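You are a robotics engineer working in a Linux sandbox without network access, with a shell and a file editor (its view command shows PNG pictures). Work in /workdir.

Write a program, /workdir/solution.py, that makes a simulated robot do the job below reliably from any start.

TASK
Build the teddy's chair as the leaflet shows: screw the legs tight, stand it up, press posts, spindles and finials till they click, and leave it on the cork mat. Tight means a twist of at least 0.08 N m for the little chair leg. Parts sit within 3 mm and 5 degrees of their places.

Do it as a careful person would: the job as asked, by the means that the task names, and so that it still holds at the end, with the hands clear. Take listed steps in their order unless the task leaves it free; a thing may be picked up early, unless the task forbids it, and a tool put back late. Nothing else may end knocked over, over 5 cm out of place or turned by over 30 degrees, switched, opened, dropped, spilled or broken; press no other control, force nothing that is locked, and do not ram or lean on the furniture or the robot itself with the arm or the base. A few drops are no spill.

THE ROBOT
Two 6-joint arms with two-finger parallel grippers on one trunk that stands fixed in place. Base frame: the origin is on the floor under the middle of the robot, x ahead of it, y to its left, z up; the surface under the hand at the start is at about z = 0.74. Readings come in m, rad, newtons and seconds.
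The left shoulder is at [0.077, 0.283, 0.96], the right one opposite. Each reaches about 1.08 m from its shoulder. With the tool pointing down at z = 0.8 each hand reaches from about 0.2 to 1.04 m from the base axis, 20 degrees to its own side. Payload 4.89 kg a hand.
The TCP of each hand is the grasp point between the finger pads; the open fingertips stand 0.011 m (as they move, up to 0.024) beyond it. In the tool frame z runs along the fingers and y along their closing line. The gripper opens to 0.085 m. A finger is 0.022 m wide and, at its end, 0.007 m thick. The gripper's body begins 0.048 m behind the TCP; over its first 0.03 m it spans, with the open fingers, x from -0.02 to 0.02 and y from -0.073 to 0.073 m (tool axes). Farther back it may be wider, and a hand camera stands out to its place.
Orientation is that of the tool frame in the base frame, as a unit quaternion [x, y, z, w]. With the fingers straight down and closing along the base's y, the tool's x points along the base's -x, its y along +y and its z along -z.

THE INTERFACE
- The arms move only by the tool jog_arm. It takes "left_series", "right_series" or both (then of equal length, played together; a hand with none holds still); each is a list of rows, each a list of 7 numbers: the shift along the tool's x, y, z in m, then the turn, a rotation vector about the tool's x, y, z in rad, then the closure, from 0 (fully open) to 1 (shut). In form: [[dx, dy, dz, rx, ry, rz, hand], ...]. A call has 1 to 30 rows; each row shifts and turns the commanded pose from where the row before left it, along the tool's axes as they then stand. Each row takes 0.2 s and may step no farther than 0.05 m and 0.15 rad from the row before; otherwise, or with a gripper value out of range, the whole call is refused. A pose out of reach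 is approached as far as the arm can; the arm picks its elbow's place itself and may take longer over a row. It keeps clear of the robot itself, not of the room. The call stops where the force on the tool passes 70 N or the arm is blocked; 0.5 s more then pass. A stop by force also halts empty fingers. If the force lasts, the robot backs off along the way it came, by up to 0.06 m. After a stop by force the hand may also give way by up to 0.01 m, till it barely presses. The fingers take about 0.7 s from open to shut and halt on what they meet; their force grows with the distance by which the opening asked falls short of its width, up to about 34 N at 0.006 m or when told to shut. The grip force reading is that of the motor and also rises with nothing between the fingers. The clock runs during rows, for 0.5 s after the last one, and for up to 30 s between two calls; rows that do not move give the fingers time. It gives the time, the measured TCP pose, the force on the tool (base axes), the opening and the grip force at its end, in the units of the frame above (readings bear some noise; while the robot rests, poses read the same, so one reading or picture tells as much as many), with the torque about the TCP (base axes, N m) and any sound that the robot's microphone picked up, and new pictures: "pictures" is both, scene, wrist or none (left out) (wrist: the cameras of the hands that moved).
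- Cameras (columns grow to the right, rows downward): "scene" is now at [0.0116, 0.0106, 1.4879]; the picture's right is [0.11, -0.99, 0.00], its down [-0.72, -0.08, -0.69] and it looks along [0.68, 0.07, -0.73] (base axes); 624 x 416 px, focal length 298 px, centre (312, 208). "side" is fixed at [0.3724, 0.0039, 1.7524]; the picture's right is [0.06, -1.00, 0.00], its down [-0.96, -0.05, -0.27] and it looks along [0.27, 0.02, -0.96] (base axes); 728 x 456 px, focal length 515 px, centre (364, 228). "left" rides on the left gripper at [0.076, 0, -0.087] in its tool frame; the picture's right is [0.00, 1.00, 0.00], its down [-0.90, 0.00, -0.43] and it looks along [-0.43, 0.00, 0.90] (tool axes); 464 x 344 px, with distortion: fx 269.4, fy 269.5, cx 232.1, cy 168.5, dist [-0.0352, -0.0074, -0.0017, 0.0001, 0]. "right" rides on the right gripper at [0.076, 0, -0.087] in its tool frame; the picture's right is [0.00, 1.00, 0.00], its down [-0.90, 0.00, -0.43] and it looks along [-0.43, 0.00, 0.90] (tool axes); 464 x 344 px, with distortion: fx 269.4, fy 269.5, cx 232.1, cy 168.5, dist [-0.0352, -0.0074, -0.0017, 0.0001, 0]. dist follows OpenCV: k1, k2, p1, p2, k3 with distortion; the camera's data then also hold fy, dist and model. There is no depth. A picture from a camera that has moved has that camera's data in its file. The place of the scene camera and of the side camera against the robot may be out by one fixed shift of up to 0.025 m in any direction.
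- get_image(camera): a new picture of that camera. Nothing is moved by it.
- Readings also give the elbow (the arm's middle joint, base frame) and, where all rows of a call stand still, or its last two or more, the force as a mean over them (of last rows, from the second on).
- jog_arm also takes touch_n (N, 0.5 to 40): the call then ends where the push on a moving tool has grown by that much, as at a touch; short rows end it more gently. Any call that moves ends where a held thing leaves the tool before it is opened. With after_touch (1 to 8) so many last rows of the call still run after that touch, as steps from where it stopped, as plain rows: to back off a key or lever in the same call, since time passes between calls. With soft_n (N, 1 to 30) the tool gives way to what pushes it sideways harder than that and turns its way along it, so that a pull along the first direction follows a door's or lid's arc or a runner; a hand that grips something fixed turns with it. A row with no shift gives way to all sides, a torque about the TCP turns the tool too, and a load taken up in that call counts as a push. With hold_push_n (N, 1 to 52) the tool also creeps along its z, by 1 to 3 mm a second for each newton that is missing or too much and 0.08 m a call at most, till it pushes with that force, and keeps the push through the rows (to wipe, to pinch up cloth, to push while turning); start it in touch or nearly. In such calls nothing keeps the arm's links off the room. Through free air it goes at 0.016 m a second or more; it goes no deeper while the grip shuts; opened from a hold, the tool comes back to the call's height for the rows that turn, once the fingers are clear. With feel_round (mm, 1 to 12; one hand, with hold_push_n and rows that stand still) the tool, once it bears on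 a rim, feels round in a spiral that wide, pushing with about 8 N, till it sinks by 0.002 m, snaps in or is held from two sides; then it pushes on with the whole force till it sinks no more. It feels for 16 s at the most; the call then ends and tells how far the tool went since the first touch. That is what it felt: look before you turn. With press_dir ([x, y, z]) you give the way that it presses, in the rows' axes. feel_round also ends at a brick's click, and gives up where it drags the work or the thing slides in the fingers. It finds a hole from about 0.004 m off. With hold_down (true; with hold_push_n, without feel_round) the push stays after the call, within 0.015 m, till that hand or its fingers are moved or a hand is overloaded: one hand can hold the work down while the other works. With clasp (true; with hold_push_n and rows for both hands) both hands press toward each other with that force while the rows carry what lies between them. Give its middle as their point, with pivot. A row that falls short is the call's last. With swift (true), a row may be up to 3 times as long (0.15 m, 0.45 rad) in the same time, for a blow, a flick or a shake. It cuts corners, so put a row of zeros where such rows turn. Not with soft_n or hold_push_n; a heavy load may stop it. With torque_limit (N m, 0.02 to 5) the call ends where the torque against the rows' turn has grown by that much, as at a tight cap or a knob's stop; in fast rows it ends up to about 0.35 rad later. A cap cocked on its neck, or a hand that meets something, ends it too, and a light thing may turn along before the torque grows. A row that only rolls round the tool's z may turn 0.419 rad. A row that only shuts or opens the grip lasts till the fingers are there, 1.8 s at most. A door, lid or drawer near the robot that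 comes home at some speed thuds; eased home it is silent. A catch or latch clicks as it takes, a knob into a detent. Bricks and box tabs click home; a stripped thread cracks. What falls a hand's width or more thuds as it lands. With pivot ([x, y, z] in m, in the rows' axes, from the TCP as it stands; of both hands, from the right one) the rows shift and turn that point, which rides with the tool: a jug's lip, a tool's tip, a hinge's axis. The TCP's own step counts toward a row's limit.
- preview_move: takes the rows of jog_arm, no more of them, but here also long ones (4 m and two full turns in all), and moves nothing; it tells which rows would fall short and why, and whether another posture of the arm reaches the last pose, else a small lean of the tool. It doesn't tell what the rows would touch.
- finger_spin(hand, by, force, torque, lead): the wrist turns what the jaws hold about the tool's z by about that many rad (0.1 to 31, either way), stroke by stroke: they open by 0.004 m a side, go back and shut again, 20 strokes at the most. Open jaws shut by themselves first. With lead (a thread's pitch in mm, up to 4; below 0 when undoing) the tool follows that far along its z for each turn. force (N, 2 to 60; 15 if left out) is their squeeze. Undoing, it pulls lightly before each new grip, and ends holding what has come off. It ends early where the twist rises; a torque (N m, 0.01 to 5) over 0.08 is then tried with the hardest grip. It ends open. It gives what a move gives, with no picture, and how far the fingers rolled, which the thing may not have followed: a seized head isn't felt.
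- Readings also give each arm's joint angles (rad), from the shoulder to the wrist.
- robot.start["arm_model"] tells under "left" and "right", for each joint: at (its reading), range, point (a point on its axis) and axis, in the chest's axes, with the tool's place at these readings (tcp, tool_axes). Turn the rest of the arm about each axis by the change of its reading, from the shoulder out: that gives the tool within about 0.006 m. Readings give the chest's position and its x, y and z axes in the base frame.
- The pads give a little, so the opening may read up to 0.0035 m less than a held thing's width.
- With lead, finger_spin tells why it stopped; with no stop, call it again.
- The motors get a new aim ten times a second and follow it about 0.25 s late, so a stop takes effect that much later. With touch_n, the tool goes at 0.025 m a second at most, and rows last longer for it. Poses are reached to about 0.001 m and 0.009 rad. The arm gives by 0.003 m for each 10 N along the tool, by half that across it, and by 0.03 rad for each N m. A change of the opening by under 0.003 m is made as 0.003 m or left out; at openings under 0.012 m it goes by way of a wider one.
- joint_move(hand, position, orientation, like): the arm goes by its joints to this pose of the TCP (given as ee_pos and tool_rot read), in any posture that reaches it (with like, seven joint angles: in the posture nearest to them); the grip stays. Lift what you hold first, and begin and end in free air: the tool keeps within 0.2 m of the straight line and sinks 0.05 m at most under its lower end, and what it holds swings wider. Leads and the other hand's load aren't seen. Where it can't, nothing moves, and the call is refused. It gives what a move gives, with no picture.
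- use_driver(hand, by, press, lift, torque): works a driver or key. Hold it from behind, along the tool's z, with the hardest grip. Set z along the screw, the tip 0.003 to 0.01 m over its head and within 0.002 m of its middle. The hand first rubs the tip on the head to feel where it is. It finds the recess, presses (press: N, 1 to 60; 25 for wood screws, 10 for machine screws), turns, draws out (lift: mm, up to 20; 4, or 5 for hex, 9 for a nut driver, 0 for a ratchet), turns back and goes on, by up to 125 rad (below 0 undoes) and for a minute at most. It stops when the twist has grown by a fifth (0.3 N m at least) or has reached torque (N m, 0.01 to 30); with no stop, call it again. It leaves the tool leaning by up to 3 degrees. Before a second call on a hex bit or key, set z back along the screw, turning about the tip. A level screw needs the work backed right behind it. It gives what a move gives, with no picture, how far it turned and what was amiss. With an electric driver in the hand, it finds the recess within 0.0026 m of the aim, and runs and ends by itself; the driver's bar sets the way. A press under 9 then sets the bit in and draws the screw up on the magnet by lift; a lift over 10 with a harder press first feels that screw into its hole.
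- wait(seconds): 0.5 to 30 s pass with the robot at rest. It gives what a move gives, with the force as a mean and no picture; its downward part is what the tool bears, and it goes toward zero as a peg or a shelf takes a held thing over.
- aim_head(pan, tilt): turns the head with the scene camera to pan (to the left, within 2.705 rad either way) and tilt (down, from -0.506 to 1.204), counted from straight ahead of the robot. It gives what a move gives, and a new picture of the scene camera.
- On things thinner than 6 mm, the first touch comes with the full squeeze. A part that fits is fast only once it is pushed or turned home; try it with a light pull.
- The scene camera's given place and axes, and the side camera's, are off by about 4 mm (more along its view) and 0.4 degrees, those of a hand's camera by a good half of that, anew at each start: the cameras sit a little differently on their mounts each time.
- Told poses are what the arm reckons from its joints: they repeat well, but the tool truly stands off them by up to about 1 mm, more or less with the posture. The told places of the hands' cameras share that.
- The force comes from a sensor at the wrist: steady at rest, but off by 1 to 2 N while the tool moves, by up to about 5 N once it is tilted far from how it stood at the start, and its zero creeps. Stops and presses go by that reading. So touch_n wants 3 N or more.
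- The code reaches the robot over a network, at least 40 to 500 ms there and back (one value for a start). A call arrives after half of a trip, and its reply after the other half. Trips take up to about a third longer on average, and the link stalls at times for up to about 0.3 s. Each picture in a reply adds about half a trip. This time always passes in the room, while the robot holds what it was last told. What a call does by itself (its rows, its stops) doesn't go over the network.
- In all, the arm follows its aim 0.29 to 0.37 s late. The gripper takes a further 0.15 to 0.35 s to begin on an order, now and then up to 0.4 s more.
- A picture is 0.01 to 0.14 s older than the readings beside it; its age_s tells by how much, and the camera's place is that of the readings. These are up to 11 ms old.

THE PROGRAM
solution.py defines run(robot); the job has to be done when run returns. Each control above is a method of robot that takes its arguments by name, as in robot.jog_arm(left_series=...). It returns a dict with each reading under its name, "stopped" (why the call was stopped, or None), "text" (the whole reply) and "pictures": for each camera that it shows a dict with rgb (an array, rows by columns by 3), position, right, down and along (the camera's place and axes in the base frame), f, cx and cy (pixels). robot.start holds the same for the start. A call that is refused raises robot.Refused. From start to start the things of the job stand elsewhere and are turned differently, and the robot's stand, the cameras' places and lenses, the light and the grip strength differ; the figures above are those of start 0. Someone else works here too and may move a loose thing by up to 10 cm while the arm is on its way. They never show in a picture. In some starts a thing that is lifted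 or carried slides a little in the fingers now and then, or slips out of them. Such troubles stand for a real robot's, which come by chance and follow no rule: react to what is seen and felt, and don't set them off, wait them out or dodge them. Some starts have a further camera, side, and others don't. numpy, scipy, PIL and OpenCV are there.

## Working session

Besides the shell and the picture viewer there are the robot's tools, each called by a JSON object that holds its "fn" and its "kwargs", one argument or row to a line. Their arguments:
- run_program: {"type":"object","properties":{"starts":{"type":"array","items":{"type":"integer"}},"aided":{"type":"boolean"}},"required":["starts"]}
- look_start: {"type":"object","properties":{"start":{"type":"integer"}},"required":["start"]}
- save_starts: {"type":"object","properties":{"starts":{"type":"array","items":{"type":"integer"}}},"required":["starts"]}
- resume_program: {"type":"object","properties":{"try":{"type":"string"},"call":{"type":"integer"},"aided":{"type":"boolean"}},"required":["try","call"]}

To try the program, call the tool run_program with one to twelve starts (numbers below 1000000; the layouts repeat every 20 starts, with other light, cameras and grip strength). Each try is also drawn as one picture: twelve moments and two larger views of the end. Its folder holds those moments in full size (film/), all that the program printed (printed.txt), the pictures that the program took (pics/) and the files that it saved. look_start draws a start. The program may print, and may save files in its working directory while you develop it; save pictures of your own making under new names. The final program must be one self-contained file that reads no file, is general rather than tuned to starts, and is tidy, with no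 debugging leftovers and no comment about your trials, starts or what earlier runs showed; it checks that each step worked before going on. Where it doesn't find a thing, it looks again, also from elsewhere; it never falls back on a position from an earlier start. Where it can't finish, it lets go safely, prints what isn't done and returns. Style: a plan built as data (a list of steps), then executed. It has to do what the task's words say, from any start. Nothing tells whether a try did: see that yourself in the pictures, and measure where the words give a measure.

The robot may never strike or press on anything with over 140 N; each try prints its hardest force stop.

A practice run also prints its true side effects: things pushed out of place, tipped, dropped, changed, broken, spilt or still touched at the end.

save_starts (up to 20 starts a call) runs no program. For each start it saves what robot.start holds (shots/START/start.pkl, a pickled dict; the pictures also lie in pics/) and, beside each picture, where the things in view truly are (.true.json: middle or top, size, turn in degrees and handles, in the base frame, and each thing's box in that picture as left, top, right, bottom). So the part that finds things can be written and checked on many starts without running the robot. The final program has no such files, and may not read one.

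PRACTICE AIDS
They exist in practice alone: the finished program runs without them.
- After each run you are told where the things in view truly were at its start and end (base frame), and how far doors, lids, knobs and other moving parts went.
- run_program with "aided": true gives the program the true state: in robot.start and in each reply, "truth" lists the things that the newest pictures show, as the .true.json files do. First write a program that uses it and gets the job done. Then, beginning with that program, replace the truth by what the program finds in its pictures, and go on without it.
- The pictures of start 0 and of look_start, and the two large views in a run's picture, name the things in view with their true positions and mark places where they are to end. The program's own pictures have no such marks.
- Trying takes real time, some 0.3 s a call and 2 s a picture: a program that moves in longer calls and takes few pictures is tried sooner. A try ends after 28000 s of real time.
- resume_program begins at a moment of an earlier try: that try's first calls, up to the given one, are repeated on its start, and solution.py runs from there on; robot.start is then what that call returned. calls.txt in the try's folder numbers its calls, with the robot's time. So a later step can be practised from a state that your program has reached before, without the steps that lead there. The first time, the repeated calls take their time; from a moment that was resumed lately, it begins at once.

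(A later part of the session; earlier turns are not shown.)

```bash
cd /workdir && cat dev/show.sh && cat dev/p6_handling.py
```

```text
#!/bin/bash
cd /workdir; d=${1:-$(ls -d runs/* | tail -1)}; echo $d; sed 's/array(//g; s/, tilt 0.00//g; s/np.float64//g; s/frame=//; s/ mm, / /g; s/  */ /g; s/; the commanded pose.*//' $d/log.txt | cut -c1-${2:-260}


# ---------------------------------------------------------------- getting a part into a hand

# Grip is the tool's frame in the part's; withdrawal the shift after which the way up is free.
Grasp = namedtuple("Grasp", "cost arm grip opening withdrawal")
PAD = 11 * MM
HOP = UP * 6 * MM


def across(kind, side, way, pitch=0):
    """Tool axes, in the part's frame, for a hand that comes from this side, and the width it meets."""
    ahead = way * kind.lengthwise
    closing = np.cross(-side, ahead)
    width = 2 * (kind.shape.half[0] if kind.round else kind.shape.half @ np.abs(closing))
    return np.c_[ahead, closing, -side] @ turn("y", pitch), width


def sides(kind, first, step):
    return Rotation.from_rotvec(np.radians(np.arange(0, 360, step))[:, None] * kind.lengthwise).apply(first)


def side_holds(kind, way, pitch):
    """Costs and places of the TCP, along the part and along the tool's x and z, for pads that cross it."""
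    cos, sin = np.cos(np.radians(pitch)), np.sin(np.radians(abs(pitch)))
    for spot, depth in itertools.product(kind.spots - kind.middle, mm(3, 4, 5.5, 7.5, 10)):
        tip = (depth - PAD * sin) / cos
        contact = PAD / cos + min(PAD / cos, tip / sin if pitch else 1.0)
        if min(kind.length / 2 - abs(spot) + contact / 2, contact) > 4.5 * MM:
            yield (12 * MM / depth + abs(spot) / 0.1,
                   spot + way * np.sign(pitch) * (PAD / cos - contact / 2), 0.0, tip - FINGER_REACH)


def end_holds(kind, way, pitch):
    """The same for pads that lie along one end of the part."""
    usual = kind.shape.top - kind.hold + FINGER_REACH / 2 if kind.round else 40 * MM
    for inset, aside in itertools.product((*mm(6, 14, 26), usual), mm(0, 7, -7)):
        if 4 * MM < inset < kind.length / 2 + 5 * MM:
            yield (1 + 8 * MM / inset + abs(aside) / (5 * MM),
                   way * np.sign(pitch) * (inset - kind.length / 2), aside, -FINGER_REACH / 2)


def grips_on(kind, frame):
    """Grips from above on a part that is at this frame, each with a cost and the width to be gripped."""
    top = kind.nearest_side(frame.axes[2] * [1, 1, not kind.round] + 1e-9)
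    for side, way, pitch in itertools.product(sides(kind, top, 12 if kind.round else 90), (1, -1), range(-90, 91, 15)):
        axes, width = across(kind, side, way, pitch)
        lean = 180 - Frame(axes=frame.axes @ axes).tilt
        if lean < 50 and (way > 0 or abs(pitch) < 90):
            for cost, along, x, z in (side_holds if abs(pitch) < 50 else end_holds)(kind, way, pitch):
                origin = kind.shape.centre + along * kind.lengthwise + axes @ [x, 0, z]
                yield cost + lean / 25 + min(abs(pitch), 90 - abs(pitch)) / 45, Frame(origin, axes), width


def can_meet(given, opening, taking, width):
    """Whether two hands can have these grips on a part at once, roughly square to each other."""
    return (-0.35 < taking.axes[:, 2] @ given.axes[:, 2] < 0.55
            and gap_between(given, opening, taking, width + 18 * MM) > 2 * MM)


def usual_taking(kind, given, opening):
    """The usual grip, or one a little off it, that a second hand can take while the first has this one."""
    shifts = mm([0, 0, 0], [0, 0, 4], [0, 0, 9.5]) if kind.round else np.outer((0, 7, -7, 14, -14), mm(1, 0, 0))
    facing = kind.spun("z", np.degrees(np.arctan2(*given.axes[1::-1, 2]))) if kind.round else Frame()
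    grips = (facing @ like @ kind.grip.shifted(shift) for shift in shifts for like in kind.likenesses())
    return next((grip for grip in grips if can_meet(given, opening, grip, kind.width)), None)


def passing_taking(kind, given, opening):
    """A grip across a round part that a second hand can take, and from which it can pass it back."""
    if not kind.round:
        return None
    for spot, side in itertools.product(kind.spots, sides(kind, unit(given.axes[:, 1] * [1, 1, 0]), 90)):
        axes, width = across(kind, side, -1)
        grip = Frame(spot * kind.lengthwise + side * FINGER_REACH / 2, axes)
        if can_meet(given, opening, grip, width) and usual_taking(kind, grip, width):
            return grip
    return None


def taking_grip(kind, given, opening):
    return usual_taking(kind, given, opening) or passing_taking(kind, given, opening)


def passes(kind, grip, width):
    """How many times the part changes hands on the way from this grip to the usual one; 3 if it cannot."""
    if kind.is_usual(grip):
        return 0
    return 1 if usual_taking(kind, grip, width) else 2 if passing_taking(kind, grip, width) else 3


class Handler(Mover):
    """Takes parts up, from their slots or from wherever they have come to lie."""

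    def fetch(self, part):
        """Gets the part into a hand in the usual grip, unless it turns out to be in its place."""
        for _ in range(14):
            arm = self.holder_of(part)
            if arm or part.fitted:
                self.put_chair_back()
            if part.fitted or arm and arm.holds_properly() and self.can_fit(arm, part):
                return
            if (arm and arm.misses < 3 and not arm.holds_properly()
                    and taking_grip(part.kind, arm.held.inverse(), arm.opening)):
                self.hand_over(arm)
            elif arm:
                self.lay_aside(arm)
            elif part.stray:
                self.retrieve(part)
            else:
                self.pick(part)
        raise Trouble(f"the {part.kind.name} does not come to hand")

    def can_fit(self, arm, part):
        over = self.seat(part.home.origin) + UP * (part.kind.hold + part.kind.lead)
        return arm.side == part.tray or arm.spare_reach(over) > 12 * MM

    def grip_for(self, part, frame):
        """The part's usual grip, or the opposite one where the wrist cannot turn that far."""
        if abs(self.arms[part.hand].posture(frame @ part.kind.grip).twist) < ROLL_RANGE:
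            return part.kind.grip
        return Frame.level((0, 0, 0), 180) @ part.kind.grip

    def locate(self, part):
        """Looks at the part from above and gives its frame, or None if it is not there."""
        arm, kind = self.arms[part.hand], part.kind
        guess = self.frame_of(part)
        above = guess @ self.grip_for(part, guess).at_height(max(kind.shape.top + 45 * MM, 110 * MM))
        view = self.look_from(arm, arm.within_reach(above))
        tray = self.trays[part.tray]
        fit = fit_outline([view], Model.of(TRAY, self.solids()), tray)
        log("tray", round(fit.share, 2), (fit.frame(part.slot.origin) - tray(part.slot.origin)) / MM)
        if fit.share > 0.6:
            self.trays[part.tray] = fit.frame
        guess = self.frame_of(part)
        blinds = self.obstacles(guess.origin, [part]) + self.floors()[2:]
        fit = find_level([view], Model.of(kind.shape, blinds), guess, 6 * MM, 0 if kind.round else 6)
        log("part", kind.name, round(fit.share, 2), guess.local(fit.frame.origin) / MM, round(wrap(fit.frame.yaw - guess.yaw), 2))
        if fit.share < 0.45:
            return None
        return guess if kind.round and guess.distance_to(fit.frame) < 1.5 * MM else fit.frame

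    def pick(self, part):
        """Takes a part from its slot."""
        arm, kind = self.arms[part.hand], part.kind
        arm.aim_opening(kind.width + 18 * MM)
        frame = self.locate(part)
        if frame is None:
            tray = self.trays[part.tray]
            self.find_tray(part.tray)
            if tray.distance_to(self.trays[part.tray]) < 4 * MM:
                part.stray, part.lost = self.frame_of(part), True
            return
        grip = self.grip_for(part, frame)
        arm.move(frame @ grip.at_height(max(kind.shape.top, kind.hold) + FINGER_REACH + 8 * MM), pace=0.025)
        check(not arm.lower_to((frame @ grip).origin[2], touch=6, pace=4 * MM), f"something is in the way of the {kind.name}")
        arm.settle(frame @ grip)
        width = arm.grip(0)
        log("grip", width)
        check(abs(width - kind.width) < 2.5 * MM, f"the hand did not get a good hold of the {kind.name}")
        arm.take_hold(part, frame, grip)
        arm.slide(UP * 24 * MM, 6 * MM)

    def let_go(self, arm, part):
        top = part.kind.extent(self.frame_of(part))[1]
        arm.grip(arm.opening + 14 * MM)
        arm.load = None
        arm.slide(UP * max(top + FINGER_REACH + 12 * MM - arm.tool.origin[2], 20 * MM), 20 * MM)

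    def retrieve(self, part):
        """Finds a part that has strayed and takes it up as it lies, or else makes room for that."""
        frame = self.search(part)
        home, line = self.seat @ part.home, frame(part.kind.line())
        if (self.standing and np.abs(home.local(frame.origin) / [1, 1, 2]).max() < 2 * MM
                and part.kind.likest(frame, home).angle_to(home) < 6):
            part.fitted = True
            return
        grasp = self.plan_grasp(part, frame)
        under = self.seat.local(line)
        by_chair = (self.standing and not self.chair_holder() and under[:, 2].mean() < -SEAT_THICKNESS
                    and SEAT_FACE.distance(under * [1, 1, 0]).min() < 60 * MM)
        twins = [twin for twin in self.parts if twin.kind is part.kind and not twin.fitted and not twin.stray]
        if grasp:
            self.take_up(part, frame, grasp)
        elif by_chair and self.handles():
            self.draw_chair_aside(line)
        elif by_chair and twins:
            part.slot, twins[0].slot, part.stray, twins[0].stray = twins[0].slot, part.slot, None, frame
        else:
            self.nudge(part, frame)

    def nudge(self, part, frame):
        """Pushes a part that no hand can take as it lies by one end, along itself and a little aside."""
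        kind, line = part.kind, frame(part.kind.line())
        solids = self.obstacles(line[0], [part]) + self.floors()
        walls = [solid for solid in solids + self.leaflet()
                 if box_corners(*solid)[:, 2].max() > kind.extent(frame)[0] + 3 * MM]
        front, options = min(tray.origin[0] for tray in self.trays.values()) - TRAY_SIZE[0] / 2, []
        for ends, side in itertools.product((line, line[::-1]), (1, -1)):
            ahead = unit((ends[-1] - ends[0]) * [1, 1, 0] + 1e-6 * side)
            aside = side * np.cross(UP, ahead)
            push = 60 * MM * ahead + 24 * MM * aside
            after = ends + 45 * MM * ahead + np.linspace(18 * MM, 0, len(ends))[:, None] * aside
            merit = (sum(min(clearance(walls, point), 30 * MM) for point in after[[0, 2, -1]])
                     + min(after[:, 0].min() - front, 0))
            for arm, way, pitch, roll, offset in itertools.product(self.free_arms(), (1, -1), (0, 25, -25), (0, 20),
                                                                   mm(0, 3, 6)):
                axes = pointing_down(np.degrees(np.arctan2(*way * ahead[1::-1])), pitch) @ turn("x", -roll * side * way)
                tip = ends[0] - 24 * MM * ahead + offset * aside + UP * (PAD * abs(axes[2, 0]) - 2.5 * MM)
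                tool = Frame(tip + UP * 2 * MM * (roll > 0), axes).backed(FINGER_REACH)
                path = np.r_[np.linspace(0, 1, 5)[:, None] * push, self.descent(arm, tool)]
                if arm.reaches(tool) and arm.reaches(tool.shifted(push)) and arm.room(solids, tool, 0.0, path) >= 0:
                    cost = offset + (abs(pitch) + roll) * 0.1 * MM + 0.1 * arm.crossing(tip)
                    options.append((merit - cost, arm, tool, push))
        check(options, f"the {kind.name} lies where no hand gets at it")
        _, arm, tool, push = max(options, key=lambda option: option[0])
        log("nudge", arm.side, tool, push / MM, len(options))
        arm.aim_opening(0.0)
        self.go(arm, tool.raised(45 * MM))
        arm.settle(tool.raised(45 * MM), tolerance=MM)
        if arm.creep_to(tool, touch=3.5, pace=2.5 * MM):
            arm.slide(UP * 2 * MM, 2 * MM)
        arm.slide(push, 4 * MM, touch_n=8)
        arm.slide(UP * 40 * MM - 0.1 * push, 10 * MM)
        part.lost = True
        for each in self.arms.values():
            each.dead_ends = [tool]

    def plan_grasp(self, part, frame):
        """The best way to take the part as it lies; one that the other hand can follow is best."""
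        kind, line = part.kind, frame(part.kind.line())
        centre, lengthwise = line.mean(axis=0), frame.axes @ kind.lengthwise
        floors, obstacles = self.floors(), self.obstacles(centre, [part])
        if centre[2] > self.seat.origin[2]:
            floors.append(obstacles.pop(0))
        withdrawals = [shift * lengthwise for shift in mm(0, 40, -40, 80, -80, 120, -120)]
        withdrawals = [(shift, path) for shift, path in ((shift, np.linspace(0, 1, 9)[:, None] * (shift + HOP))
                                                        for shift in withdrawals)
                       if clearance(obstacles + floors, line + np.r_[path[1:], path[-1] + COLUMN][:, None]) > 2 * MM]
        best = None
        for cost, grip, width in sorted(grips_on(kind, frame), key=lambda option: option[0]):
            if best and cost > best.cost:
                break
            tool, opening = frame @ grip, width + 12 * MM
            for arm in self.free_arms():
                if not arm.reaches(tool) or arm.room(floors, tool, opening) < 0 or arm.room(obstacles, tool, opening) < 0:
                    continue
                for shift, path in withdrawals:
                    path = np.r_[path, path[-1] + self.descent(arm, tool.shifted(path[-1]))]
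                    room = arm.room(obstacles, tool, opening, path)
                    if room > 0 and arm.reaches(tool.shifted(shift)) and arm.room(floors, tool, opening, path) >= 0:
                        count = passes(kind, grip, width)
                        total = (cost + max(0, 12 * MM - room) / (3 * MM) + np.linalg.norm(shift) / 0.03
                                 + 6 * (arm.room(self.leaflet(), tool, opening, path) < 0)
                                 + arm.crossing(tool.origin) / 0.04 + 3 * count
                                 + 9 * (not self.can_fit(self.other(arm) if count == 1 else arm, part)))
                        if not best or total < best.cost:
                            best = Grasp(total, arm, grip, opening, shift)
                        break
        if best: log("grasp", round(best.cost, 1), best.arm.side, best.grip.origin / MM, best.grip.axes[:, 2], best.withdrawal / MM, best.arm.posture(frame @ best.grip)[:2])
        return best

    def take_up(self, part, frame, grasp):
        arm, tool = grasp.arm, frame @ grasp.grip
        entry = tool.shifted(grasp.withdrawal + HOP)
        arm.aim_opening(grasp.opening)
        self.go(arm, entry.raised(45 * MM))
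        arm.settle(entry.raised(45 * MM), tolerance=MM)
        arm.dead_ends.append(tool)
        if arm.creep_to(entry) or arm.creep_to(tool, touch=3.5, pace=2 * MM):
            log("touched", (arm.tool.origin - tool.origin) / MM)
            check(arm.tool.distance_to(tool) < 5 * MM, f"something is in the way of the {part.kind.name}")
            arm.slide(UP * 1.5 * MM, 2 * MM)
        else:
            arm.settle(tool)
        width = arm.grip(0)
        log("grip", width, (arm.tool.origin - tool.origin) / MM)
        check(4 * MM < width < grasp.opening - 9 * MM, f"the hand did not get a good hold of the {part.kind.name}")
        arm.dead_ends.pop()
        arm.take_hold(part, frame, grasp.grip)
        arm.move(entry, entry.raised(30 * MM), pace=8 * MM)

    def lay_aside(self, arm):
        """Puts what the hand holds down beside its tray, or an upright rod back into its slot."""
        part, kind = arm.load, arm.load.kind
        up = kind.nearest_side(arm.held.local(arm.held.origin - UP))
        ahead = kind.lengthwise if abs(up @ kind.lengthwise) < 0.5 else np.eye(3)[0]
        resting = Frame(axes=[ahead, np.cross(up, ahead), up])
        resting = resting.shifted(-resting(kind.shape.centre) * [1, 1, 0] - UP * kind.extent(resting)[0])
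        spot = self.spare_spot(arm)
        solids, options = self.obstacles(spot.origin, [part]), []
        frames = [spot.turned("z", yaw) @ resting for yaw in (0, 180, 25, -25, 155, -155, 50, -50, 130, -130)]
        if not kind.stands and kind.is_usual(arm.held.inverse()) and arm.side == part.tray:
            frames.insert(0, self.trays[part.tray] @ part.slot)
        for frame in frames:
            tool = frame @ arm.held.inverse()
            if (arm.reaches(tool) and (kind.round or frame.tilt > 45 or arm.reaches(frame @ kind.grip))
                    and arm.room(solids, tool, arm.opening, self.descent(arm, tool)) > 3 * MM):
                options.append((frame, tool))
        check(options, f"there is no room to put the {kind.name} down")
        frame, tool = options[0]
        self.go(arm, tool.raised(55 * MM))
        arm.settle(tool.raised(55 * MM), tolerance=MM)
        touched = arm.lower_to(tool.origin[2] - 8 * MM, pace=2.5 * MM)
        log("laid", touched, (arm.tool.origin - tool.origin) / MM)
        part.stray = frame
        self.let_go(arm, part)

    def meeting_place(self, giver, given, taking):
        """The part's frame in free air at which both hands, leaning toward each other, reach it."""
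        taker, kind = self.other(giver), giver.load.kind
        down, leftward = (unit(given.axes[:, 2] + sign * taking.axes[:, 2]) for sign in (1, -1))
        leftward *= -giver.sign
        upright = Frame(axes=[np.cross(down, leftward), leftward, -down])
        upright = upright.shifted(-upright((given.origin + taking.origin) / 2))
        first, last = self.trays["left"].origin, self.mat.origin * [1, 0, 0] - mm(60, 0, 0)
        for share, yaw in itertools.product(np.linspace(0, 1, 9), (0, 20, -20, 40, -40)):
            frame = Frame.level(first + share * (last - first), yaw).at_height(self.skyline() + 0.11) @ upright
            if (giver.reaches(frame @ given) and taker.reaches(frame @ taking, ROLL_RANGE - 35)
                    and taker.reaches((frame @ taking).backed(0.12))):
                return frame
        raise Trouble(f"the hands cannot meet to pass the {kind.name}")

    def hand_over(self, giver):
        """The other hand looks at the part in this one and takes it over."""
        part, kind, taker = giver.load, giver.load.kind, self.other(giver)
        given = giver.held.inverse()
        grip = taking_grip(kind, given, giver.opening)
        frame = self.meeting_place(giver, given, grip)
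        self.go(giver, frame @ given)
        away = max(-grip.local(kind.line())[:, 2].min(), 0) + FINGER_REACH + 45 * MM
        views = []
        taker.aim_opening(FULL_OPENING)
        for yaw in (-35, 35):
            taker.travel((frame @ grip).backed(away).turned("z", yaw), 0.0)
            views.append(taker.look())
        self.examine(giver, views)
        frame, grip = giver.tool @ giver.held, taking_grip(kind, giver.held.inverse(), giver.opening)
        check(grip, f"the {kind.name} has slid too far to be passed on")
        taker.aim_opening(max(kind.width, 15 * MM) + 18 * MM)
        taker.travel((frame @ grip).backed(away), 0.0)
        taker.move((frame @ grip).backed(away - 25 * MM), pace=0.015)
        taker.settle((frame @ grip).backed(away - 25 * MM))
        check(not taker.creep_to(frame @ grip), f"something is in the way of the {kind.name}")
        taker.settle(frame @ grip)
        width = taker.grip(0)
        log("taken", width, taker.reading("force"), giver.reading("force"))
        check(4 * MM < width and (abs(width - kind.width) < 3 * MM or not kind.is_usual(grip)),
              f"the hand did not get a good hold of the {kind.name}")
        giver.load = None
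        taker.take_hold(part, frame, grip)
        giver.grip(giver.opening + 14 * MM)
        giver.back_off(max(-given.local(kind.line())[:, 2].min(), 0) + 60 * MM)

    def examine(self, arm, views):
        """Finds how the part sits in this hand, from the other hand's views."""
        kind, tool = arm.load.kind, arm.tool
        fingers = [(FINGER, tool @ Frame([0, side * (arm.opening / 2 + 4 * MM), 0])) for side in (1, -1)]
        model = Model.of(kind.shape, fingers)
        pad = tool @ Frame(UP * 16 * MM)
        frames = [pad.turned("y", pitch) @ pad.inverse() @ tool @ arm.held for pitch in range(-12, 13, 3)]
        shifts = grid(*(3 * MM + 18 * MM * kind.lengthwise), step=1.5 * MM) @ frames[4].axes.T
        frame, _ = search_outline(views, model, frames, shifts)
        fit = fit_outline(views, model, frame, range(5 if kind.round else 6), (2.5, 1.5, 1, 1))
        log("examined", round(fit.share, 2), frames[4].local(fit.frame.origin) / MM, frames[4].angle_to(fit.frame)); true_part(arm.load, fit.frame)
        check(fit.share > 0.4, f"the {kind.name} is not seen well in the hand")
        arm.held = tool.inverse() @ fit.frame
```

```bash
cd /workdir && cat dev/p7_fitting.py dev/p8_job.py
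```

```text
# ---------------------------------------------------------------- fitting a part

STROKE = 2.8
THREAD_TURN, THREAD_DEPTH = 25.1, 4 * MM
SNAP_DEPTH = 2 * MM


class Fitter(Handler):
    """Puts parts on the chair."""

    def tool_at_home(self, part):
        return self.seat @ part.home @ self.arms[part.hand].held.inverse()

    def follow_load(self, arm, view):
        """Sees how the part now sits in the fingers."""
        kind, frame = arm.load.kind, view.tool @ arm.held
        if kind is LEG:
            fit = fit_outline([view], Model.of(LEG_COLLAR_SHAPE), frame, SHIFT, (2.5, 1.5, 1))
            log("collar", fit.share, (fit.frame.origin - frame.origin) / MM)
            frame = fit.frame if fit.share > 0.5 else frame
        elif not kind.round:
            model = Model.of(kind.shape)
            frame, _ = search_outline([view], model, [frame], grid(24 * MM, 0, 0, step=MM) @ frame.axes.T)
            fit = fit_outline([view], model, frame, (0, 1, 4, 5), (3, 1.5, 1))
            log("held", round(fit.share, 2), fit.shares, arm.held.origin / MM, (view.tool @ arm.held).local(fit.frame.origin) / MM, fit.frame.angle_to(frame))
            check(fit.share > 0.45, f"the {kind.name} does not sit well in the hand")
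            if kind is ARMREST:
                frame = fit_outline([view], Model.of(kind.shape, groups=slice(2, 4)), fit.frame, SHIFT, (1, 0.8)).frame
            else:
                slide = (view.tool @ arm.held).local(fit.frame.origin) * [1, 0, 0]
                frame = view.tool @ arm.held @ Frame(slide * (abs(slide[0]) > 1.5 * MM))
        arm.held = view.tool.inverse() @ frame
        truth(arm)

    def bring(self, part):
        """Holds the part a little over its place, with both freshly seen; gives the force in free air."""
        arm, kind = self.arms[part.hand], part.kind
        for _ in range(2):
            self.carry(arm, arm.within_reach(self.tool_at_home(part).raised(kind.lead + kind.slack)))
            view = arm.look()
            if self.follow_seat(arm, view):
                break
        else:
            raise Trouble("the seat is not seen well enough")
        self.follow_load(arm, view)
        free, above = arm.reading("force")[2], self.tool_at_home(part).raised(kind.lead + 5 * MM)
        arm.move(arm.within_reach(above.raised(kind.slack - 8 * MM)), pace=0.02)
        if not arm.creep_to(above, touch=4, pace=2.5 * MM):
            arm.settle(above, arm.held.origin, 0.35 * MM if kind is LEG else 0.6 * MM, tries=8)
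        return free

    def set_in(self, part, rest):
        """Brings the part and lowers it until it rests about so high over its place, or clicks."""
        arm, clicks = self.arms[part.hand], self.body.clicks
        free = self.bring(part)
        home = self.tool_at_home(part).origin[2]

        def is_in():
            return self.body.clicks > clicks or touched and arm.tool.origin[2] < home + rest + 2.5 * MM

        touched = arm.reading("force")[2] > free + 4 or arm.lower_to(home - 3 * MM)
        log("touch", touched, (arm.tool.origin - self.tool_at_home(part).origin) / MM)
        if touched and not is_in() and arm.tool.origin[2] < home + part.kind.lead + 3 * MM:
            arm.play([arm.row()] * 6, hold_push_n=8, feel_round=3)
            log("felt", (arm.tool.origin - self.tool_at_home(part).origin) / MM)
        if not is_in():
            if part.kind.round:
                self.gauge(part)
            raise Trouble(f"the {part.kind.name} did not go in")
        return free

    def gauge(self, part):
        """Touches down beside the part's place, to feel how far it sticks out of the fingers."""
        arm = self.arms[part.hand]
        place = self.seat @ part.home
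        inward = self.seat.axes @ unit(part.home.origin * ([0, -1, 0] if part.kind is FINIAL else [-1, -1, 0]))
        arm.slide(UP * (part.kind.lead + 6 * MM), 6 * MM)
        arm.slide(inward * 16 * MM, 6 * MM)
        if arm.lower_to(self.tool_at_home(part).origin[2] - 12 * MM):
            slide = arm.tool(arm.held.origin)[2] + part.kind.shape.bottom - place.origin[2]
            log("gauge", slide / MM)
            if abs(slide) > 1.5 * MM:
                arm.held = arm.held.raised(slide)

    def take_by_leg(self, arm, leg, yaw):
        """Grips a leg of the upturned chair, with the tool so turned against the seat."""
        grip = Frame(leg.home(LEG.grip.origin), pointing_down(yaw))
        arm.aim_opening(45 * MM)
        view = self.look_from(arm, arm.within_reach((self.seat @ grip).raised(85 * MM)))
        check(self.follow_seat(arm, view), "the seat has moved")
        arm.move((self.seat @ grip).raised(70 * MM), pace=0.025)
        check(not arm.creep_to(self.seat @ grip, touch=6), "something is in the way of a leg")
        arm.settle(self.seat @ grip)
        return abs(arm.grip(0) - LEG.width) < 2.5 * MM

    def screw_in(self, part):
        """Turns a leg in, stroke by stroke, until the twist stops the hand."""
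        self.fetch(part)
        arm, turned = self.arms[part.hand], 0.0
        if part.fitted:
            held = self.take_by_leg(arm, part, 0)
        else:
            self.set_in(part, THREAD_DEPTH)
            part.fitted, arm.load, held = True, None, True
        home = self.seat @ part.home @ LEG.grip
        for _ in range(9):
            if not held:
                part.stray, part.fitted, part.lost = self.frame_of(part), False, True
                raise Trouble("a leg did not stay in its hole")
            start = arm.roll
            tight = arm.play(arm.rolling(STROKE - start), hold_push_n=9, torque_limit=0.16)["stopped"]
            turned += arm.roll - start
            log("turned", round(turned, 2), (arm.tool.origin - home.origin) / MM, arm.reading("ft_torque"), tight)
            if tight and arm.tool.origin[2] < home.origin[2] + 2 * MM:
                return self.let_go(arm, part)
            arm.grip(30 * MM)
            arm.play(arm.rolling(-STROKE - arm.roll))
            rise = THREAD_DEPTH * max(0, 1 - turned / THREAD_TURN)
            arm.settle(Frame(home.origin + UP * rise, pointing_down(arm.tool.yaw)))
            held = abs(arm.grip(0) - LEG.width) < 2.5 * MM
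        raise Trouble("a leg did not come tight")

    def press_in(self, part):
        """Presses the part until it clicks: by the grip, then with shut fingers on its top."""
        self.fetch(part)
        arm, clicks = self.arms[part.hand], self.body.clicks
        if not part.fitted:
            free = self.set_in(part, SNAP_DEPTH)
            self.press(arm, (13, 21), clicks, free)
            part.fitted = True
            self.let_go(arm, part)
        if self.body.clicks == clicks:
            top = part.home @ part.kind.grip.at_height(part.kind.shape.top + FINGER_REACH)
            arm.aim_opening(40 * MM)
            view = self.look_from(arm, arm.within_reach((self.seat @ top).raised(16 * MM)))
            check(self.follow_seat(arm, view), "the chair has moved")
            top = self.seat @ top
            arm.grip(0)
            arm.move(top.raised(8 * MM))
            arm.settle(top.raised(8 * MM))
            free = arm.reading("force")[2]
            if not arm.lower_to(top.origin[2] - 4 * MM):
                part.stray, part.fitted, part.lost = self.frame_of(part), False, True
                raise Trouble(f"the {part.kind.name} is not in its place")
            self.press(arm, (25, 33, 42, 52), clicks, free)
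            arm.slide(UP * 20 * MM, 10 * MM)
        check(self.body.clicks > clicks, f"the {part.kind.name} did not click")

    def press(self, arm, forces, clicks, free):
        for force in forces:
            if self.body.clicks > clicks:
                break
            arm.push(force)
            log("push", force, arm.tool.origin / MM, arm.reading("force"))
        arm.ease_off(free)

    def thread_on(self, part):
        """Lowers an armrest over its back post, aiming through its hole, and onto its arm post."""
        self.fetch(part)
        if part.fitted:
            return
        arm = self.arms[part.hand]
        self.bring(part)
        post = self.seat @ part.home @ Frame(BIG_HOLE - UP * ARMREST_HEIGHT)

        def over(height, aside=(0, 0)):
            return post @ Frame([*aside, height] - BIG_HOLE) @ arm.held.inverse()

        def height():
            return post.local(arm.tool(hole))[2]

        hole = arm.held(BIG_HOLE)
        arm.lower_to(over(140 * MM).origin[2], touch=3)
        view = arm.look()
        self.follow_load(arm, view)
        hole = arm.held(BIG_HOLE)
        peg = Model.of(POST_HEAD_SHAPE, [(ARMREST_SHAPE, view.tool @ arm.held)])
        fit = fit_outline([view], peg, post, SHIFT, (1.5, 1, 0.8))
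        log("peg", round(fit.share, 2), post.local(fit.frame.origin) / MM)
        if fit.share > 0.6 and post.distance_to(fit.frame) < 1.5 * MM:
            post = fit.frame
        arm.lower_to(over(RAIL_HEIGHT + 3 * MM).origin[2], touch=3)
        angles = np.radians(np.arange(0, 360, 60))
        for aside in [(0, 0), (0, 0), *0.6 * MM * np.c_[np.cos(angles), np.sin(angles)]]:
            arm.settle(over(RAIL_HEIGHT + 2.5 * MM, aside), hole, 0.25 * MM, tries=10)
            free, blocked = arm.upward_force(), False
            while height() > RAIL_HEIGHT - 2.5 * MM and not blocked:
                blocked = arm.upward_force(0.8 * MM) - free > 1.2
                trace("step", post.local(arm.tool(hole)) / MM)
            log("thread", post.local(arm.tool(hole)) / MM, blocked)
            if not blocked:
                break
            arm.slide(UP * 2.5 * MM, 3 * MM)
        check(not blocked, "an armrest does not pass over its post")
        for _ in range(3):
            arm.lower_to(over(ARMREST_HEIGHT - 3 * MM).origin[2], touch=3, pace=2 * MM)
            log("down", post.local(arm.tool(hole)) / MM, arm.reading("force")[2] - free)
            if height() < ARMREST_HEIGHT + 2 * MM:
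                break
        check(height() < ARMREST_HEIGHT + 2 * MM, "an armrest did not go down onto its posts")
        self.press(arm, (8,), self.body.clicks, free)
        part.fitted = True
        self.let_go(arm, part)

    def lay_on(self, part):
        """Sets the top rail onto the posts and spindles."""
        self.fetch(part)
        if part.fitted:
            return
        arm = self.arms[part.hand]
        free = self.set_in(part, 0.0)
        self.press(arm, (10,), self.body.clicks, free)
        part.fitted = True
        self.let_go(arm, part)


# ---------------------------------------------------------------- moving the whole chair

ELBOW_UP = [0.0, 0.0, 0.0, 1.8, 1.8, 1.57, 0.0]
HAND_LEVEL = [0.0, 0.0, 0.0, 2.0, 0.4, -1.57, 1.57]
LEVEL_STATION = np.array([0.55, 0.35, PARKING_HEIGHT])
SEAT_EDGE = mm(45, 0, -9)


class Job(Fitter):
    """Moves and turns the chair, looks it over, and puts things right after trouble."""

    def draw_near(self):
        """Brings the seat nearer where the left arm could not work at all of its holes."""
        arm, place = self.left, self.seat
        far = min(self.parts[:4], key=lambda leg: arm.spare_reach(place(leg.home.origin)))
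        hover = place @ far.home @ LEG.grip.raised(LEG.lead + 25 * MM)
        shift = arm.within_reach(hover, 12 * MM).origin - hover.origin
        if np.linalg.norm(shift) < 3 * MM:
            return
        check(self.take_by_leg(arm, self.parts[0], 40), "the hand did not get a good hold of a leg")
        self.carry_chair(arm, self.seat.shifted(shift), 8 * MM)
        self.release_chair(arm)

    def standing_place(self):
        """Where on the mat both arms reach the standing chair, its back toward the robot."""
        shifts = grid(60 * MM, 60 * MM, 0, step=5 * MM)
        places = []
        for yaw in range(145, 190, 5):
            chair = Frame.level(self.mat.origin + UP * (LEG_SHAPE.top + SEAT_THICKNESS), yaw)
            spare = np.min([self.arms[part.hand].spare_reach(
                chair(part.home.origin) + UP * (part.kind.hold + part.kind.lead + 22 * MM) + shifts)
                for part in self.parts[4:]], axis=0)
            merit = self.border(chair, shifts) + 3 * np.minimum(spare - 14 * MM, 0) - abs(yaw - 165) * 0.2 * MM
            places.append((merit.max(), chair.shifted(shifts[np.argmax(merit)])))
        return max(places, key=lambda place: place[0])[1]

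    def lift_by_leg(self, hanging):
        """The right hand takes the upturned chair by a front leg and brings it to this frame."""
        arm, options = self.right, []
        for leg, side, change in itertools.product(self.parts[0:3:2], (90, -90), (0, -360)):
            yaw = np.degrees(np.arctan2(*leg.home.origin[1::-1])) + side
            change += (hanging.yaw - self.seat.yaw) % 360
            grip = Frame(leg.home(LEG.grip.origin), pointing_down(yaw))
            start, end = (arm.posture(seat @ grip) for seat in (self.seat, hanging))
            twists = start.twist, start.twist + change + wrap(end.twist - start.twist - change)
            options.append((np.abs(twists).max() + 180 * (min(start.spare, end.spare) < 10 * MM), leg, yaw, change))
        worst, leg, yaw, change = min(options, key=lambda option: option[0])
        log("hang", worst, yaw, change)
        check(self.take_by_leg(arm, leg, yaw), "the hand did not get a good hold of a leg")
        self.left.swing_to(Frame(LEVEL_STATION, pointing_down(-20, 90) @ turn("z", 90)), HAND_LEVEL)
        self.lift_chair(arm, 30 * MM)
        start = self.seat.at_height(hanging.origin[2])
        arm.move(*[Frame.level(start.origin + share * (hanging.origin - start.origin), start.yaw + share * change)
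                   @ arm.held.inverse() for share in np.linspace(0, 1, 7)], pace=0.025)

    def stand_up(self):
        """The right hand lifts the chair by a leg; the left takes the seat's edge and turns it over."""
        left, right = self.left, self.right
        if not self.standing:
            chair = self.place = self.standing_place()
            hanging = chair.at_height(0.88)
            self.lift_by_leg(hanging)
            edge = Frame(hanging(SEAT_EDGE), pointing_down(chair.yaw - 180, 90) @ turn("z", 90))
            left.aim_opening(60 * MM)
            left.move(edge.backed(0.1).at_height(PARKING_HEIGHT), edge.backed(0.1))
            left.look(); truth()
            check(not right.is_empty, "the right hand lost the chair")
            left.move(edge, pace=0.02)
            check(abs(left.grip(0) - SEAT_THICKNESS) < 2.5 * MM, "the left hand did not get hold of the seat")
            log("grip", left.opening, left.reading("force"), right.reading("force")); truth()
            left.has_chair, left.held, right.has_chair = True, edge.inverse() @ hanging @ OTHER_FACE, False
            right.grip(45 * MM)
            right.back_off(80 * MM)
            self.park(right)
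            left.move(edge.at_height(0.93), pace=0.02)
            left.play([left.row(spin=(0, 0, np.pi / 20))] * 20)
            log("rolled", left.opening); truth()
            above = (chair @ left.held.inverse()).raised(10 * MM)
            left.move(above, pace=0.02)
            left.settle(above, tolerance=MM)
            self.standing = True
            self.lower_chair(left, chair)
            self.release_chair(left)
            self.swing_upright(left)
        self.find_seat(right)

    def swing_upright(self, arm):
        """Brings the level hand back to its usual posture."""
        rolled = 90 * np.sign(arm.tool.axes[2, 1] * (pointing_down(0, 90) @ turn("z", 90))[2, 1])
        arm.move(arm.tool.at_height(max(PARKING_HEIGHT, self.skyline() + 0.1)),
                 Frame(LEVEL_STATION, pointing_down(-20, 90) @ turn("z", rolled)))
        arm.swing_to(Frame([0.5, 0.5, PARKING_HEIGHT], pointing_down()), ELBOW_UP)

    def inspect(self):
        """Sees that the chair stands in its place on the mat, and takes the hands clear."""
        self.find_seat(self.left)
        if not self.is_in_place():
            self.put_chair_back()
            self.find_seat(self.left)
        self.park(self.left)
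        truth()
        check(self.border(self.seat)[0] > 0, "the chair does not stand on the mat")

    def recover(self):
        """Takes stock after trouble and gets the hands clear; a chair held at rest stays held."""
        for arm in sorted(self.arms.values(), key=lambda arm: bool(arm.load or arm.has_chair)):
            arm.rest()
            arm.misses += 1
            if arm.load and arm.is_empty:
                arm.load.stray, arm.load.lost, arm.load = self.frame_of(arm.load), True, None
            if arm.has_chair:
                chair = arm.tool @ arm.held
                if self.standing and not arm.is_empty and arm.tool.tilt > 170 and chair.distance_to(self.seat) < 8 * MM:
                    continue
                self.seat = Frame.level(chair.origin, chair.yaw).at_height(self.seat.origin[2])
                if not arm.is_empty:
                    arm.lower_to(TABLE, pace=3 * MM)
                arm.has_chair = False
            self.withdraw(arm)

    def withdraw(self, arm):
        if not arm.load and arm.closure > 0.99:
            arm.grip(arm.opening + 14 * MM)
        if abs(arm.tool.tilt - 90) < 20:
            arm.back_off(90 * MM)
            self.swing_upright(arm)
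        elif not arm.load and arm.tool.tilt < 170:
            arm.back_off(70 * MM)
        if self.seat and self.clear_height(arm) > arm.tool.origin[2]:
            arm.move(arm.tool.raised(20 * MM), arm.within_reach(arm.tool.at_height(self.clear_height(arm))), pace=0.015)

    def stand_down(self):
        """Puts down whatever the hands have, and takes them clear."""
        for arm in self.arms.values():
            if arm.load:
                self.lay_aside(arm)
        if self.chair_holder():
            self.put_chair_back()
        for arm in self.arms.values():
            self.park(arm)


# ---------------------------------------------------------------- the plan

Step = namedtuple("Step", "name action arguments")
ATTEMPTS = 10


def make_plan(job):
    ways = {LEG: ("screw in", job.screw_in), ARMREST: ("put on", job.thread_on), RAIL: ("put on", job.lay_on)}
    fitting = []
    for number, part in enumerate(job.parts, 1):
        verb, action = ways.get(part.kind, ("press in", job.press_in))
        fitting.append(Step(f"{verb} part {number} ({part.kind.name})", action, (part,)))
    return [
        Step("find the mat and the trays", job.survey, ()),
        Step("set up the right camera", job.calibrate, ("right",)),
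        Step("find the right tray", job.find_tray, ("right",)),
        Step("set up the left camera", job.calibrate, ("left",)),
        Step("find the left tray", job.find_tray, ("left",)),
        fitting[0],
        Step("bring the seat within reach", job.draw_near, ()),
        *fitting[1:4],
        Step("stand the chair up", job.stand_up, ()),
        *fitting[4:],
        Step("look the chair over", job.inspect, ()),
    ]


def carry_out(job, step, troubled=False):
    """Tries the step until it has worked; tells whether it did."""
    for arm in job.arms.values():
        arm.dead_ends = []
    for _ in range(ATTEMPTS):
        try:
            if troubled:
                job.recover()
            step.action(*step.arguments)
            return True
        except Trouble as trouble:
            troubled = True
            print(f"{step.name}: {trouble}")
            log("TROUBLE"); truth(wide=True)
    return False


def run(robot):
    job = Job(robot)
    plan = make_plan(job)
    start = restore(job)
    for index, step in enumerate(plan):
        if index < start: continue
        DEV["index"] = index
        log("STEP", index, step.name)
        if not carry_out(job, step):
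            carry_out(job, Step("let go", job.stand_down, ()), troubled=True)
            print("Not done:", "; ".join(step.name for step in plan[index:]))
            return
        checkpoint(index + 1)
        if index >= DEV.get("last", 99): return
    print("The chair is built and stands on the mat.")
```

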